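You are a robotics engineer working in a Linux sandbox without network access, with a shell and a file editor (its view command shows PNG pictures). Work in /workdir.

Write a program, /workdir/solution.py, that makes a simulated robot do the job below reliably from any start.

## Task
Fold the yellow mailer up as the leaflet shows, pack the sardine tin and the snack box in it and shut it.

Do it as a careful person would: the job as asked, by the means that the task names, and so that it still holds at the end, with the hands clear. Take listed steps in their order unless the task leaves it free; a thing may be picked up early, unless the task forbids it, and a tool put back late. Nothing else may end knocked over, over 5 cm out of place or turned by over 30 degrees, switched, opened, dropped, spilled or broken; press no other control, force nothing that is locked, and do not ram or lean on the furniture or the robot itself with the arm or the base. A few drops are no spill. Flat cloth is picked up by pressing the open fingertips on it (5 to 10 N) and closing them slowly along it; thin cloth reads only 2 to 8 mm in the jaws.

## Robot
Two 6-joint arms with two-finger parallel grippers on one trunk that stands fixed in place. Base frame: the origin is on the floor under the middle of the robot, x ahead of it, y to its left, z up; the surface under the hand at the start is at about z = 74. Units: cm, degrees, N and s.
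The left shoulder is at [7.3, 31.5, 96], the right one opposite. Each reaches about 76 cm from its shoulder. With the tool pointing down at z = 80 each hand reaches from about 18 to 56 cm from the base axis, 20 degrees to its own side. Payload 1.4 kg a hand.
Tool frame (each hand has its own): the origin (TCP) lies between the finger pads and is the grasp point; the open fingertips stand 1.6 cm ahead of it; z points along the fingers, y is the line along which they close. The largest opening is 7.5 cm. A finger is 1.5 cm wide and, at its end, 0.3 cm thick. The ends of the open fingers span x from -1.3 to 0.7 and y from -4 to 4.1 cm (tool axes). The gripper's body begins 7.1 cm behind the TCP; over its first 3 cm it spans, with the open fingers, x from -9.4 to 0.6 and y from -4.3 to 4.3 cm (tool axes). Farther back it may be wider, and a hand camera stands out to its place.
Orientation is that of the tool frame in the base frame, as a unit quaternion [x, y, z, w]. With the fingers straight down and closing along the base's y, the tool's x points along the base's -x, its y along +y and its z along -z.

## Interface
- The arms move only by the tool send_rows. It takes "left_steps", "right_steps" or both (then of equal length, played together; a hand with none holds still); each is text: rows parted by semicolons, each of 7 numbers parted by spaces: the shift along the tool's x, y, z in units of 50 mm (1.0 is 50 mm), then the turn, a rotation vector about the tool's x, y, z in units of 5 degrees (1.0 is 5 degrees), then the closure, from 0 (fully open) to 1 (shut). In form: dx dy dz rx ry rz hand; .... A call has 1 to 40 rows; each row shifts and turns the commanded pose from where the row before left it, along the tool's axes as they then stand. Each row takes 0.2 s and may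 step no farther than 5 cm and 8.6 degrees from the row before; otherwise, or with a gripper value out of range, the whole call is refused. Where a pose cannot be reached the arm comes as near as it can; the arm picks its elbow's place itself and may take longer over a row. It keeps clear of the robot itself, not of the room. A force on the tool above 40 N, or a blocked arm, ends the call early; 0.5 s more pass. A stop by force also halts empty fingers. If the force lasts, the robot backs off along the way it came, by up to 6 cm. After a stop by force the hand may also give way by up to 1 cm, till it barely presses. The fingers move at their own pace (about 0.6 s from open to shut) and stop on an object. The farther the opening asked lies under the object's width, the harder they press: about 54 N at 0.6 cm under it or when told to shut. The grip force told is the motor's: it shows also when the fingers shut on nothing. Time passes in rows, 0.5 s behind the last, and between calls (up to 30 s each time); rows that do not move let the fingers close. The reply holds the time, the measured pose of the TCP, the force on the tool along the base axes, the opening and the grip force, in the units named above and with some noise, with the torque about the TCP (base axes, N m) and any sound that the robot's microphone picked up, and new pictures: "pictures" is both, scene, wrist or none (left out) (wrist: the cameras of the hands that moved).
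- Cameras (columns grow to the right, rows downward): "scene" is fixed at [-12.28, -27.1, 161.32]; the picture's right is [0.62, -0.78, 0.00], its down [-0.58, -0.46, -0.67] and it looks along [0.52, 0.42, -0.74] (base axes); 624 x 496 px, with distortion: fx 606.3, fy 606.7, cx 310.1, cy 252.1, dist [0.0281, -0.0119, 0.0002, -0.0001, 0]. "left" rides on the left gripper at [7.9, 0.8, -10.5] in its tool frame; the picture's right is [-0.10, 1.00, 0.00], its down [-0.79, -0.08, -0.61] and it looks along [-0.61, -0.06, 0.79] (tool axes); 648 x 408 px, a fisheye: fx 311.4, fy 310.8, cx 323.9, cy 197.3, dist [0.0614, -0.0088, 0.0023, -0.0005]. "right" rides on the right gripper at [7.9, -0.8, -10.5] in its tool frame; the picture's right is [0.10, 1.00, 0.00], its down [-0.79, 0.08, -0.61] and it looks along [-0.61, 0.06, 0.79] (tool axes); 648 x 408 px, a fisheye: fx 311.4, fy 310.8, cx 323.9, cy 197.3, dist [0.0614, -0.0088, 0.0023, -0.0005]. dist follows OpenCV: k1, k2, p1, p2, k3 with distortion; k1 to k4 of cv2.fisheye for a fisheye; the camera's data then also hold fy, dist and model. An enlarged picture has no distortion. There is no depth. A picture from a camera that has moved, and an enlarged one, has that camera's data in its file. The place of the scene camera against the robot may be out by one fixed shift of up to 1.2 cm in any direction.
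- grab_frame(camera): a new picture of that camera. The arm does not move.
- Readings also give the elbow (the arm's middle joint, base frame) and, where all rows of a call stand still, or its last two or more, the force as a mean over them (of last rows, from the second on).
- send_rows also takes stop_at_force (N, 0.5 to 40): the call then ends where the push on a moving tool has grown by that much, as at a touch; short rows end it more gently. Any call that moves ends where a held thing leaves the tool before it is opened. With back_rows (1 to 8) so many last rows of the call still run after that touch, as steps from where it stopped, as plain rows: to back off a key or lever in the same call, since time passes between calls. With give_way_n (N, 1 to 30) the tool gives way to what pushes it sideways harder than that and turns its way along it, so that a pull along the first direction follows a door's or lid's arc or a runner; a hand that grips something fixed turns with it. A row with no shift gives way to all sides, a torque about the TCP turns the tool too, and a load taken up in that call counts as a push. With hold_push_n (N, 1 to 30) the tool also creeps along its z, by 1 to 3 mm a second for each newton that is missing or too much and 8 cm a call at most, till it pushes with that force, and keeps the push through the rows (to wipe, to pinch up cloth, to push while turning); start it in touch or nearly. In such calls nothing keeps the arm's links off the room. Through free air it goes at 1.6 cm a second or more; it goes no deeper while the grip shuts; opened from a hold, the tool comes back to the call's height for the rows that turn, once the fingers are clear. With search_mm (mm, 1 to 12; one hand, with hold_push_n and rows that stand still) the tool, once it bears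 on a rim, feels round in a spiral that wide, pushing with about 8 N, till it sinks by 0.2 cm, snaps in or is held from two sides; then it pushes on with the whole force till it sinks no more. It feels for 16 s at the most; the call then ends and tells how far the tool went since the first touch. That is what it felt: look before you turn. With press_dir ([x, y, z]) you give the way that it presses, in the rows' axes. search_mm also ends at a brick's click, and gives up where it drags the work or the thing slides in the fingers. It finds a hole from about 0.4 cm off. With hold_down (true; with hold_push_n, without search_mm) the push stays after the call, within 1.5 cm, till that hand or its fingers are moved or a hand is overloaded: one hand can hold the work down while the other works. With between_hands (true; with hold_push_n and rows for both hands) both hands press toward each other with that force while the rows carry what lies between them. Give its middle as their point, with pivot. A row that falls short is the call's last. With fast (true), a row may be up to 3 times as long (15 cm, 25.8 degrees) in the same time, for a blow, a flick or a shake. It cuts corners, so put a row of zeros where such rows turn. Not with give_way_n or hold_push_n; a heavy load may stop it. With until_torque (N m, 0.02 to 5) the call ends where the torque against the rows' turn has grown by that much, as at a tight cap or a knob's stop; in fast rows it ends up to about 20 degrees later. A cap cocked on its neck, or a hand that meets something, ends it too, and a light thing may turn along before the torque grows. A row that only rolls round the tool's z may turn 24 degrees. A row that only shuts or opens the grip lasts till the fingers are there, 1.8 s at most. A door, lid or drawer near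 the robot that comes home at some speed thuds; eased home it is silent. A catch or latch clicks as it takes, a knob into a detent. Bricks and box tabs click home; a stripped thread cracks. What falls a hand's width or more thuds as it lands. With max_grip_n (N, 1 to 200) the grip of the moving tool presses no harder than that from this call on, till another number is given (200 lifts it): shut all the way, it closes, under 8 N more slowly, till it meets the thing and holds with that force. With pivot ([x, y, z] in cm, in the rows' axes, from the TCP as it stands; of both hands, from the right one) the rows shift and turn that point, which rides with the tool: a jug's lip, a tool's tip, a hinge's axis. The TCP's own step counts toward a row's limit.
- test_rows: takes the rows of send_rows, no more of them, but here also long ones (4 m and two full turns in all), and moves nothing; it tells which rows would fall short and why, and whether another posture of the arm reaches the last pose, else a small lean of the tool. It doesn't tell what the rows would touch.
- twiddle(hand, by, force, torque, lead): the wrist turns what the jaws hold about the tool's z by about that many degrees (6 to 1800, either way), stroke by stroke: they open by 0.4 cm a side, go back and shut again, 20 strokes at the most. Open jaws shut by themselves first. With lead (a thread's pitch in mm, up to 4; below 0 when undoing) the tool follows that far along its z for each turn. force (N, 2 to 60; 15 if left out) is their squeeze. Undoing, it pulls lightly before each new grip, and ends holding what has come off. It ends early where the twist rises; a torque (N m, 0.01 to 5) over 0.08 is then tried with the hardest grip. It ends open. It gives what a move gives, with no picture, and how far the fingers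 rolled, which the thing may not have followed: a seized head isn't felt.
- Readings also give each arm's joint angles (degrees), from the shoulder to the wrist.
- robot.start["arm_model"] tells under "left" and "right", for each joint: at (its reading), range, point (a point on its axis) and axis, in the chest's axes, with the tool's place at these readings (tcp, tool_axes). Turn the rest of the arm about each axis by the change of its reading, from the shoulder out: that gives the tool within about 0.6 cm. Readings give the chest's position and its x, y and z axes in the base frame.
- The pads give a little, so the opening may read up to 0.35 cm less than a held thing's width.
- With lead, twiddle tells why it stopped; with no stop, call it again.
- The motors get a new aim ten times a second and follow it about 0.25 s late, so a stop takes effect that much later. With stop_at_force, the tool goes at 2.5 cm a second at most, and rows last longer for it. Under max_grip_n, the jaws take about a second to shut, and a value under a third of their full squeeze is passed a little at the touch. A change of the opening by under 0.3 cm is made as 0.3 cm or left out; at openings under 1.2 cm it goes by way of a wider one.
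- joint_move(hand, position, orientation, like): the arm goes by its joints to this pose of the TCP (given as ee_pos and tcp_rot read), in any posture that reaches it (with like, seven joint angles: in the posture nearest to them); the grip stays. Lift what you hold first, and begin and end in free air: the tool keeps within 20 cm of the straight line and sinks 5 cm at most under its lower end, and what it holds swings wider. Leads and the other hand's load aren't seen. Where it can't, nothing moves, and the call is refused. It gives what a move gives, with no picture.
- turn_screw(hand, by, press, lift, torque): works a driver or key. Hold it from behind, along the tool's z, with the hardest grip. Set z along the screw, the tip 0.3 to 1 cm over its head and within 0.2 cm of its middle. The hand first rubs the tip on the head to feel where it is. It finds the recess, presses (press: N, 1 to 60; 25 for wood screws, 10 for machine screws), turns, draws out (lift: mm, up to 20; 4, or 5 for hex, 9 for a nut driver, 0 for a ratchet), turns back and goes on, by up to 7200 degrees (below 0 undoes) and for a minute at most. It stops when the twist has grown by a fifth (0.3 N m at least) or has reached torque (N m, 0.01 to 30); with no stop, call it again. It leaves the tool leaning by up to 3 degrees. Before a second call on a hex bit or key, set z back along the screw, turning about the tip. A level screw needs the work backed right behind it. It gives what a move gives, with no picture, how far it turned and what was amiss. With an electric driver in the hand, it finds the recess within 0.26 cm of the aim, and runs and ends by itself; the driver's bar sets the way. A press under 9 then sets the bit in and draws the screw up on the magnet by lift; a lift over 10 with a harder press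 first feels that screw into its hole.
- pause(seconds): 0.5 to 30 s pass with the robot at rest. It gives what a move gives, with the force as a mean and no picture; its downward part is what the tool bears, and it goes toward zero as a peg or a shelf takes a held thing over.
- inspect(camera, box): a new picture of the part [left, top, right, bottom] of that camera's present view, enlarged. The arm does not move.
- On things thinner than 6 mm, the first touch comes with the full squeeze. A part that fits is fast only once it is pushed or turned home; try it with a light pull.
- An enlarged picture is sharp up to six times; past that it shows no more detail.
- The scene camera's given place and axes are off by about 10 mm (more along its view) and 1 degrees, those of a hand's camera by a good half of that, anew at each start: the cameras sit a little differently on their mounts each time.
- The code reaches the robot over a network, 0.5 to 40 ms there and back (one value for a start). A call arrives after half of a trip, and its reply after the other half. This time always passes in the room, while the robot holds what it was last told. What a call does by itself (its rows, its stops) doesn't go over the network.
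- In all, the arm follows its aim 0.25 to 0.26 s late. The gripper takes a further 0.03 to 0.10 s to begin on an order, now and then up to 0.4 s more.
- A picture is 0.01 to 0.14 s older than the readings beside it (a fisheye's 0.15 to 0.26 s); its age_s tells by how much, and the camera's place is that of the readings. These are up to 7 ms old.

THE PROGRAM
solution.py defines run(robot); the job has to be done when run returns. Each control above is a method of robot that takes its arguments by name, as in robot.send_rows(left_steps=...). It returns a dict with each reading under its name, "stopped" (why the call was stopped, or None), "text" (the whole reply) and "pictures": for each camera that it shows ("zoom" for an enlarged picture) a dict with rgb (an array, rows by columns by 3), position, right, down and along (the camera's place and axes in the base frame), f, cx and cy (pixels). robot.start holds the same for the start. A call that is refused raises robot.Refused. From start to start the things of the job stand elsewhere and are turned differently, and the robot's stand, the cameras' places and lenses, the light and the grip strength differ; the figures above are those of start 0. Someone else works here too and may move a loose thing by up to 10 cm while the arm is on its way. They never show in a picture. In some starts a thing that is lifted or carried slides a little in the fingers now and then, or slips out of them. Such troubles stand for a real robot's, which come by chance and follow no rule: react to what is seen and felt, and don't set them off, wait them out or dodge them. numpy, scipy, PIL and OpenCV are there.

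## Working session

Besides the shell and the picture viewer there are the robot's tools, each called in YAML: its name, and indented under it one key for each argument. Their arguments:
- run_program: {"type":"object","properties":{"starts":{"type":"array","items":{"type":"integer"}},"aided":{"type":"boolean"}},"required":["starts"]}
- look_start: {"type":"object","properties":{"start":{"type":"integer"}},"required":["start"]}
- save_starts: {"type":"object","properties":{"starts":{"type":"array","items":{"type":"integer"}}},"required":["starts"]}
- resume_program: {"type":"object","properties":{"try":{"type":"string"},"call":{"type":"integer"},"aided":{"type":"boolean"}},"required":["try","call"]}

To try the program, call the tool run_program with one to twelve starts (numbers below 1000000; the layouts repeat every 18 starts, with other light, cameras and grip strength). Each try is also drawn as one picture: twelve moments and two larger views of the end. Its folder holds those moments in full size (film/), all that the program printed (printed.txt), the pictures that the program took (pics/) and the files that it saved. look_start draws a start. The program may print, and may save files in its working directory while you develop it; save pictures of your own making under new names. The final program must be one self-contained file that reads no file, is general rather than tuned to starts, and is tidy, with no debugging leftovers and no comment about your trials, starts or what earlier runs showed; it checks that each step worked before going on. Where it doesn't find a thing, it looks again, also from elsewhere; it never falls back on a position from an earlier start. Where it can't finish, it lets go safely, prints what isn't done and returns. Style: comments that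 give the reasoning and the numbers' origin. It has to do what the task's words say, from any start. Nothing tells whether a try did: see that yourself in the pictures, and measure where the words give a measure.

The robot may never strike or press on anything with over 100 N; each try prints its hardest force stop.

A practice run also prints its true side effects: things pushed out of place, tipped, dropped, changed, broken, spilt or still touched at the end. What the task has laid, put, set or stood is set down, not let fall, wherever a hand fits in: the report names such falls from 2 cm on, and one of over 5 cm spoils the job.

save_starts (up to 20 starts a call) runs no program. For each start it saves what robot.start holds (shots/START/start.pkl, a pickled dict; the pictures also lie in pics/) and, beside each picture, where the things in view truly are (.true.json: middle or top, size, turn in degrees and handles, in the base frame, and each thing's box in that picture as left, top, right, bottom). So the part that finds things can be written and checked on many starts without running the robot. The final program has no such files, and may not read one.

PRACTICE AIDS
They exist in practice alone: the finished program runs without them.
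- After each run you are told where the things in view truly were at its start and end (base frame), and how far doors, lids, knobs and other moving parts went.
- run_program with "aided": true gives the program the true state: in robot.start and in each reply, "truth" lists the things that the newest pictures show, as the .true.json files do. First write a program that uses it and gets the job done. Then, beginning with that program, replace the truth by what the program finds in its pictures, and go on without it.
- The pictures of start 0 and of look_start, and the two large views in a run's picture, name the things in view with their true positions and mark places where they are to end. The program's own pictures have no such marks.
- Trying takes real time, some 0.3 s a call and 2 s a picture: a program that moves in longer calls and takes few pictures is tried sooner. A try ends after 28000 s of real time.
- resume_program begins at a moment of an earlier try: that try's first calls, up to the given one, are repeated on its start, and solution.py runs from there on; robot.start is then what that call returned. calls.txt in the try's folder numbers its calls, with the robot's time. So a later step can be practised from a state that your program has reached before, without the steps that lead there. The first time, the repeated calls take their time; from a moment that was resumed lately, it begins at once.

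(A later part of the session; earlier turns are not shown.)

```bash
cd /workdir && ls && wc -l src/*.py && ls dev
```

```text
bak
dev
pics
runs
shots
solution.py
src
start0
  324 src/p1_base.py
   55 src/p2_box.py
  287 src/p3_vision.py
  178 src/p4_ways.py
  721 src/p5_job.py
 1565 total
__pycache__
bot.py
box.py
build.sh
cal_1.pkl
cal_15.pkl
calib1.py
calib2.py
core.py
dry.py
ed.py
exp.py
fitk.py
h.py
kin.py
l.sh
last.sh
lg
lib0.py
mont.py
p1.py
p2.py
p3.py
p4.py
p5.py
p6.py
p7.py
p8.py
p9.py
py
sm
sol.py
st.py
st_a.pkl
st_b.pkl
st_c.pkl
st_d.pkl
st_e.pkl
st_f.pkl
st_f2.pkl
st_f3.pkl
st_g.pkl
st_h.pkl
st_i.pkl
st_j.pkl
st_j2.pkl
st_k.pkl
st_l.pkl
st_m.pkl
st_n.pkl
st_o.pkl
st_p.pkl
top.py
true_pose.npy
vis.py
vw.py
```

```bash
cd /workdir && cat src/p1_base.py src/p2_box.py
```

```text
from collections import namedtuple
from contextlib import suppress
from itertools import product

import cv2
import numpy as np
from scipy.ndimage import map_coordinates
from scipy.optimize import least_squares
from scipy.spatial.transform import Rotation

TABLE = 74.0


class Trouble(Exception):
    """A step did not turn out as it should."""


# ---------------------------------------------------------------- poses (cm, degrees)

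def sind(a):
    return np.sin(np.radians(a))


def cosd(a):
    return np.cos(np.radians(a))


def rot(x=0.0, y=0.0, z=0.0):
    return cv2.Rodrigues(np.radians([x, y, z]))[0]


def rotvec(R):
    return Rotation.from_matrix(R[:3, :3]).as_rotvec(degrees=True)


def pose(p=(0, 0, 0), R=np.eye(3)):
    T = np.eye(4)
    T[:3, :3], T[:3, 3] = R, p
    return T


def inv(T):
    return pose(-T[:3, :3].T @ T[:3, 3], T[:3, :3].T)


def apply(T, points):
    return np.asarray(points, float) @ T[:3, :3].T + T[:3, 3]


def twist(x):
    return pose(x[:3], rot(*x[3:]))


def flat(x, y, heading, z=TABLE):
    return pose([x, y, z], rot(z=heading))


def heading(T):
    return np.degrees(np.arctan2(T[1, 0], T[0, 0]))


def about(point, R):
    """The turn R about an axis through the point."""
    return pose(point, R) @ pose(-np.asarray(point, float))


def length(v):
    return np.linalg.norm(v, axis=-1)


# ---------------------------------------------------------------- the arms

TIP = np.array([0.1, 0, 1.6])           # middle of the fingers' ends, in the tool frame
DOWN = np.diag([-1.0, 1, -1])           # fingers straight down, closing along y
MIRROR = np.diag([1.0, -1, 1, 1])

# Links as robot.start["arm_model"] shows them: yaw, shoulder, elbow, wrist pitch, wrist side, roll.
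UPPER_ARM, FOREARM, WRIST, ELBOW_KINK = 26.4, 25.22, 7.4, 13.76
HAND = np.array([4.44, 0, 16.64])
# A joint's motor yields to a load (80 N m/rad in the arm, 10 in the wrist), in degrees per N m.
GIVE = np.degrees(1 / np.array([80, 80, 80, 10, 10, 10.0]))
# What the readings don't show, as expected value and spread: six joint offsets, the camera's
# seat, the arm's seat on the chest, and each joint's flex behind its motor in degrees per N m.
FIT_MEAN = np.r_[np.zeros(16), -1.4, 0, 0, 0.09, 0.08, 0.83, 1.5, 0.7]
FIT_SPREAD = np.r_[[1.5] * 6, [0.5] * 3, [0.9] * 3, [0.5] * 3, [0.7] * 3, 1e-3, 0.03, 0.04, 0.15, 0.3, 0.3]
# The joints' friction: so many degrees a joint stops short of its command.
FRICTION = np.array([0.12, 0.23, 0.22, 0.14, 0.15, 0.13])
MOST_TRIM = np.array([2.5, 2.5, 2.5, 7, 7, 5])          # degrees; about 8 N at the fingertips


def chain(sign, q):
    """Tool pose, and each joint's point and axis, at the joint angles q."""
    T, points, axes = pose([6, 30 * sign, 96]), [], []
    for offset, k, angle in (((0, 0, 0), 2, q[0]), ((2, 0, 0), 1, q[1]), ((0, 0, UPPER_ARM), 1, q[2] - ELBOW_KINK),
                             ((0, 0, FOREARM), 1, q[3] + ELBOW_KINK), ((0, 0, WRIST), 0, -q[4]), ((0, 0, 0), 2, q[5])):
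        link, i, j = pose(offset), (k + 1) % 3, (k + 2) % 3
        link[i, i] = link[j, j] = cosd(angle)
        link[j, i] = sind(angle)
        link[i, j] = -link[j, i]
        T = T @ link
        points.append(T[:3, 3])
        axes.append(T[:3, k] * (-1 if k == 0 else 1))
    return T @ pose(HAND), np.array(points), np.array(axes)


def joints(sign, T):
    """Joint angles (elbow up) for a tool pose, and the degrees left to the nearest limit."""
    x, z = T[:3, 0], T[:3, 2]
    wrist = apply(T, -HAND) - [6, 30 * sign, 96]
    yaw = np.arctan2(wrist[1], wrist[0])
    ahead, aside = np.array([np.cos(yaw), np.sin(yaw), 0]), np.array([-np.sin(yaw), np.cos(yaw), 0])
    pitch = np.arctan2(z @ ahead, z[2]) % (2 * np.pi)
    r, h = wrist @ ahead - 2 - WRIST * np.sin(pitch), wrist[2] - WRIST * np.cos(pitch)
    span = np.hypot(r, h)
    elbow = np.arccos(np.clip((span ** 2 - UPPER_ARM ** 2 - FOREARM ** 2) / (2 * UPPER_ARM * FOREARM), -1, 1))
    shoulder = np.arctan2(r, h) - np.arctan2(FOREARM * np.sin(elbow), UPPER_ARM + FOREARM * np.cos(elbow))
    x0 = ahead * np.cos(pitch) - [0, 0, np.sin(pitch)]
    q = np.degrees([yaw, shoulder, elbow, pitch - shoulder - elbow, np.arcsin(np.clip(z @ aside, -1, 1)),
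                    np.arctan2(x @ np.cross(z, x0), x @ x0)]) + [0, 0, ELBOW_KINK, -ELBOW_KINK, 0, 0]
    return q, min(88 - abs(q[3]), 88 - abs(q[4]), 118 - abs(q[5]), 175 - q[2], 118 - q[1], 88 + q[1],
                  (UPPER_ARM + FOREARM - span) * 10)


def weight_torques(T, points, axes):
    """The arm's own weight at each joint (N m), less its usual value, which the offsets take up."""
    centres = np.r_[(points[1:4] + points[2:5]) / 2, [apply(T, [-4, 0, -11])]]
    carried = np.array([1.2, 0.9, 0.45, 0.8]) * (np.array([1, 2, 3, 5]) >= np.arange(6)[:, None])   # kg
    lever = carried @ centres - carried.sum(1)[:, None] * points
    return 0.098 * (lever[:, 0] * axes[:, 1] - lever[:, 1] * axes[:, 0]) - [0, 11, 6, 0, 0, 0]


class Way:
    """A pose of the tool, with the jaws' gap and the force that the tool is to exert at its point pt."""

    def __init__(self, T, gap=None, force=(0, 0, 0), pt=TIP, torque=(0, 0, 0)):
        self.T, self.gap = T, gap
        self.force, self.pt, self.torque = (np.array(v, float) for v in (force, pt, torque))

    @property
    def point(self):
        return apply(self.T, self.pt)

    def but(self, **changes):
        return Way(**{**vars(self), **changes})

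    def moved(self, frame):
        return Way(frame @ self.T, self.gap, frame[:3, :3] @ self.force, self.pt, frame[:3, :3] @ self.torque)

    def mirrored(self):
        m = np.array([1, -1, 1])
        return Way(MIRROR @ self.T @ MIRROR, self.gap, m * self.force, m * self.pt, -m * self.torque)

    def toward(self, goal, t):
        """Part way to the goal: its point goes straight while the tool turns evenly."""
        R = self.T[:3, :3] @ rot(*t * rotvec(inv(self.T) @ goal.T))
        mix = [a + t * (b - a) for a, b in ((apply(self.T, goal.pt), goal.point), (self.force, goal.force),
                                            (self.torque, goal.torque), (self.gap, goal.gap), (self.pt, goal.pt))]
        return Way(pose(mix[0] - R @ goal.pt, R), mix[3], mix[1], mix[4], mix[2])


def way(point, R, gap=None, force=(0, 0, 0), pt=TIP):
    """The tool turned by R with its point pt at the given point."""
    return Way(pose(np.asarray(point, float) - R @ np.asarray(pt, float), R), gap, force, pt)


class Arm:
    """What is known of one arm. Poses are true ones, except 'read' and 'command'."""

    def __init__(self, name, reply):
        self.name, self.sign = name, 1 if name == "left" else -1
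        self.fit = FIT_MEAN.copy()
        self.update(reply)
        self.mount = inv(self.read) @ camera_pose(reply["pictures"][name])
        self.rest_here(self.opening)

    def update(self, reply):
        self.read = pose(reply[self.name + "_ee_pos"], Rotation.from_quat(reply[self.name + "_tcp_rot"]).as_matrix())
        self.opening = reply[self.name + "_opening"]
        self.q = joints(self.sign, self.read)[0]

    def rest_here(self, gap):
        self.command, self.lead, self.trim = self.read, np.zeros(6), np.zeros(6)
        self.aim = Way(self.true(), gap)
        self.aim_q = self.q

    def refit(self, fit):
        self.fit = fit
        self.aim = self.aim.but(T=self.model(self.aim_q, weight_torques(*chain(self.sign, self.aim_q)), fit))

    def seat(self, fit):
        root = np.array([6, 30 * self.sign, 92])
        return pose(root) @ twist(fit[12:18]) @ pose(-root)

    def model(self, q, torques, fit):
        return self.seat(fit) @ chain(self.sign, q + fit[:6] + fit[18:] * torques)[0]

    def true(self):
        """Where the tool is. The wrist's lag behind its command tells the load that bends it further."""
        lag = joints(self.sign, self.command)[0] - self.q - FRICTION * self.lead
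        load = lag / GIVE * [0, 0, 0, 1, 1, 1]
        return self.model(self.q, weight_torques(*chain(self.sign, self.q)) - load, self.fit)

    def camera(self):
        return self.true() @ self.mount @ twist(self.fit[6:12])

    def margin(self, w):
        return joints(self.sign, inv(self.seat(self.fit)) @ w.T)[1]

    def correct(self, gain):
        """Trims the command by a share of what the tool lacks to its aim, and tells that in cm."""
        now, seat = self.true(), inv(self.seat(self.fit))
        lack = joints(self.sign, seat @ self.aim.T)[0] - joints(self.sign, seat @ now)[0]
        self.trim = np.clip(self.trim + gain * lack, -MOST_TRIM, MOST_TRIM)
        return max(length(apply(now, self.aim.pt) - self.aim.point), 0.15 * length(rotvec(inv(now) @ self.aim.T)))

    def readings_for(self, w):
        """The joints' readings when the tool is at w and exerts its force, and the load on each joint."""
        q = joints(self.sign, inv(self.seat(self.fit)) @ w.T)[0]
        T, points, axes = chain(self.sign, q)
        load = (axes * (np.cross(apply(T, w.pt) - points, w.force) / 100 + w.torque)).sum(1)
        return q - self.fit[:6] - self.fit[18:] * (weight_torques(T, points, axes) - load), load

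    def rows_to(self, w):
        """Rows that take the tool to w. The command leads by the load's give and by the friction."""
        q, load = self.readings_for(w)
        self.lead = np.clip(self.lead + (q - self.aim_q) / 0.3, -1, 1)
        goal = chain(self.sign, q + GIVE * load + FRICTION * self.lead + self.trim)[0]
        if joints(self.sign, goal)[1] < min(0.5, joints(self.sign, self.command)[1] - 0.3):
            raise Trouble(f"the {self.name} arm can't reach there")
        step = inv(self.command) @ goal
        self.command, self.aim, self.aim_q = goal, w, q
        return step


class Rig:
    """Both arms, moved together along lists of ways."""

    def __init__(self, robot):
        self.robot, self.reply, self.clicks = robot, robot.start, 0
        self.left, self.right = self.arms = [Arm(name, robot.start) for name in ("left", "right")]

    def call(self, control, **arguments):
        try:
            reply = getattr(self.robot, control)(**arguments)
        except self.robot.Refused as refusal:
            for arm in self.arms:
                arm.rest_here(arm.aim.gap)
            raise Trouble(f"{control} was refused: {refusal}") from None
        self.clicks += reply["text"].count("click")
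        if "left_ee_pos" in reply:
            self.reply = reply
            for arm in self.arms:
                arm.update(reply)
        return reply

    def move(self, plan, step=3.0, turn=6.0, still=0, **options):
        """plan: {arm: way or ways}, played together, at most step cm and turn degrees a row."""
        plan = {arm: ways if isinstance(ways, list) else [ways] for arm, ways in plan.items()}
        before = {arm: dict(vars(arm)) for arm in plan}
        rows = {arm: [] for arm in plan}
        try:
            for i in range(max(map(len, plan.values()))):
                self.add_leg({arm: ways[min(i, len(ways) - 1)] for arm, ways in plan.items()}, step, turn, rows)
        except Trouble:
            for arm in plan:
                vars(arm).update(before[arm])
            raise
        for arm in plan:
            rows[arm] += [self.row(np.eye(4), arm.aim.gap)] * still
        for first in range(0, len(rows[arm]), 40):
            reply = self.call("send_rows", **{arm.name + "_steps": ";".join(text[first:first + 40])
                                              for arm, text in rows.items()}, **options)
            if reply["stopped"] or "out of reach" in reply["text"]:
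                for arm in plan:
                    arm.rest_here(arm.aim.gap)
                raise Trouble(reply["stopped"] or "an arm could not go on")

    def fly(self, arm, ways):
        """Fast, through free air: straight, or by the joints where a straight line would leave their ranges."""
        path, seat, shares = [arm.aim.but(force=[0, 0, 0], torque=[0, 0, 0])], arm.seat(arm.fit), np.arange(1, 8) / 8
        for w in ways if isinstance(ways, list) else [ways]:
            last, w = path[-1], w.but(gap=path[-1].gap if w.gap is None else w.gap)
            if min(arm.margin(last.toward(w, t)) for t in shares) < min(4, arm.margin(last), arm.margin(w)):
                a, b = (joints(arm.sign, inv(seat) @ v.T)[0] for v in (last, w))
                path += [Way(seat @ chain(arm.sign, a + t * (b - a))[0], w.gap) for t in shares]
            path.append(w)
        arm.trim = np.zeros(6)
        self.move({arm: path[1:]}, step=4, turn=8)

    def settle(self, plan, tries=3, within=0.15, gain=0.7, **options):
        """As move, and then makes up for what friction and loads keep the tools short of their aims."""
        for _ in range(tries):
            self.move(plan, **options)
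            plan = {arm: arm.aim for arm in plan}
            if max([arm.correct(gain) for arm in plan]) < within:
                break

    def jaws(self, arm, gap, force=200):
        """Opens or shuts the jaws, and waits till they stand still: under a light grip they are slow."""
        arm.aim = arm.aim.but(gap=gap)
        for _ in range(5):
            before = arm.opening
            self.call("send_rows", **{arm.name + "_steps": self.row(np.eye(4), gap)}, max_grip_n=force)
            if min(abs(arm.opening - before), abs(arm.opening - gap)) < 0.1:
                return

    def add_leg(self, goals, step, turn, rows):
        starts = {arm: arm.aim for arm in goals}
        goals = {arm: w if w.gap is not None else w.but(gap=arm.aim.gap) for arm, w in goals.items()}
        count = max(max(length(w.point - apply(starts[arm].T, w.pt)) / step,
                        length(rotvec(inv(starts[arm].T) @ w.T)) / turn) for arm, w in goals.items())
        count = max(1, int(np.ceil(count - 1e-6)))
        for k in range(1, count + 1):
            steps = {arm: arm.rows_to(starts[arm].toward(w, k / count)) for arm, w in goals.items()}
            # A change of the lead may make a row too long (5 cm, 8.6 degrees): it is split.
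            parts = 1 + int(max(max(length(D[:3, 3]) / 4.9, length(rotvec(D)) / 8.5) for D in steps.values()))
            for arm, D in steps.items():
                R = rot(*rotvec(D) / parts)
                rows[arm] += [self.row(pose(np.linalg.matrix_power(R.T, n) @ D[:3, 3] / parts, R), arm.aim.gap)
                              for n in range(parts)]

    @staticmethod
    def row(step, gap):
        return " ".join(f"{v:.6f}" for v in (*step[:3, 3] / 5, *rotvec(step) / 5, np.clip(1 - gap / 7.5, 0, 1)))


# ---------------------------------------------------------------- the mailer
# Its frame: origin under the middle of the floor, X toward the lid, Y to the left. The sizes
# are measured on the flat blank; a crease turns about the middle of the card's thickness.

CARD = 0.3
HALF_X, RIM, LID_CREASE, TUCK_CREASE = 6.15, 6.4, 12.44, 24.36


def symmetric(half):
    return half + [(x, -y) for x, y in half[::-1] if y]


# name: (parent, a point of the crease, direction away from the crease, outline)
PANELS = {
    "floor": (None, (0, 0), (1, 0), symmetric([(-HALF_X, 10.32), (HALF_X, 10.32)])),
    "front": ("floor", (-HALF_X, 0), (-1, 0),
              symmetric([(-11.31, 0), (-11.45, 0.55), (-11.85, 0.95), (-12.4, 1.1), (-12.4, 10.03), (-HALF_X, 10.03)])),
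    "back": ("floor", (HALF_X, 0), (1, 0), symmetric([(HALF_X, 10.03), (LID_CREASE, 10.03)])),
    "lid": ("back", (LID_CREASE, 0), (1, 0), symmetric([(LID_CREASE, 9.25), (TUCK_CREASE, 9.25)])),
    "tuck": ("lid", (TUCK_CREASE, 0), (1, 0),
             symmetric([(TUCK_CREASE, 8.76), (28.0, 8.75), (28.75, 8.57), (29.49, 8.09), (29.93, 7.4), (30.12, 6.65)])),
}
SIDE_PANELS = {
    "front ear": ("front", (-HALF_X, 10), [(-12.19, 10), (-11.96, 13.25), (-10.6, 15.71), (-6.85, 15.71),
                                           (-6.47, 15.35), (-6.47, 10)]),
    "back ear": ("back", (HALF_X, 10), [(6.47, 10), (6.47, 15.35), (6.85, 15.71), (10.66, 15.71), (12.04, 13.25),
                                        (12.25, 10)]),
    "outer": ("floor", (0, 10.32), [(-6.3, 10.32), (-6.3, 16.65), (6.3, 16.65), (6.3, 10.32)]),
    "top": ("outer", (0, 16.63), [(-5.87, 16.63), (-5.87, 17.31), (5.87, 17.31), (5.87, 16.63)]),
    "inner": ("top", (0, 17.31), [(-5.87, 17.31), (-5.57, 23.37), (-4.55, 23.37), (-4.4, 23.75), (-2.1, 23.75),
                                  (-1.95, 23.37), (1.95, 23.37), (2.1, 23.75), (4.4, 23.75), (4.55, 23.37),
                                  (5.57, 23.37), (5.87, 17.31)]),
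    "wing": ("lid", (LID_CREASE, 9.21), [(12.7, 9.21), (12.9, 10.15), (13.29, 11.03), (13.99, 11.91), (15.04, 12.86),
                                         (16.49, 13.85), (17.8, 14.59), (21.88, 14.59), (23.74, 9.21)]),
}
PANELS.update({f"{side} {name}": (f"{side} {parent}" if parent in SIDE_PANELS else parent, (x, sign * y), (0, sign),
                                  [(a, sign * b) for a, b in outline])
               for side, sign in (("left", 1), ("right", -1))
               for name, (parent, (x, y), outline) in SIDE_PANELS.items()})


def fold(angles):
    """For each panel, the motion that takes it from its place in the flat blank to its folded place."""
    placed = {None: np.eye(4)}
    for name, (parent, crease, (dx, dy), _) in PANELS.items():
        a = angles.get(name, 0)
        placed[name] = placed[parent] @ about([*crease, CARD / 2], rot(a * dy, -a * dx)) if a else placed[parent]
    return placed


def on_panel(name, angles, x, y, off=0.0):
    """The point (x, y) of the flat blank when folded, off cm away from the panel's outer face."""
    return apply(fold(angles)[name], [x, y, -off])
```

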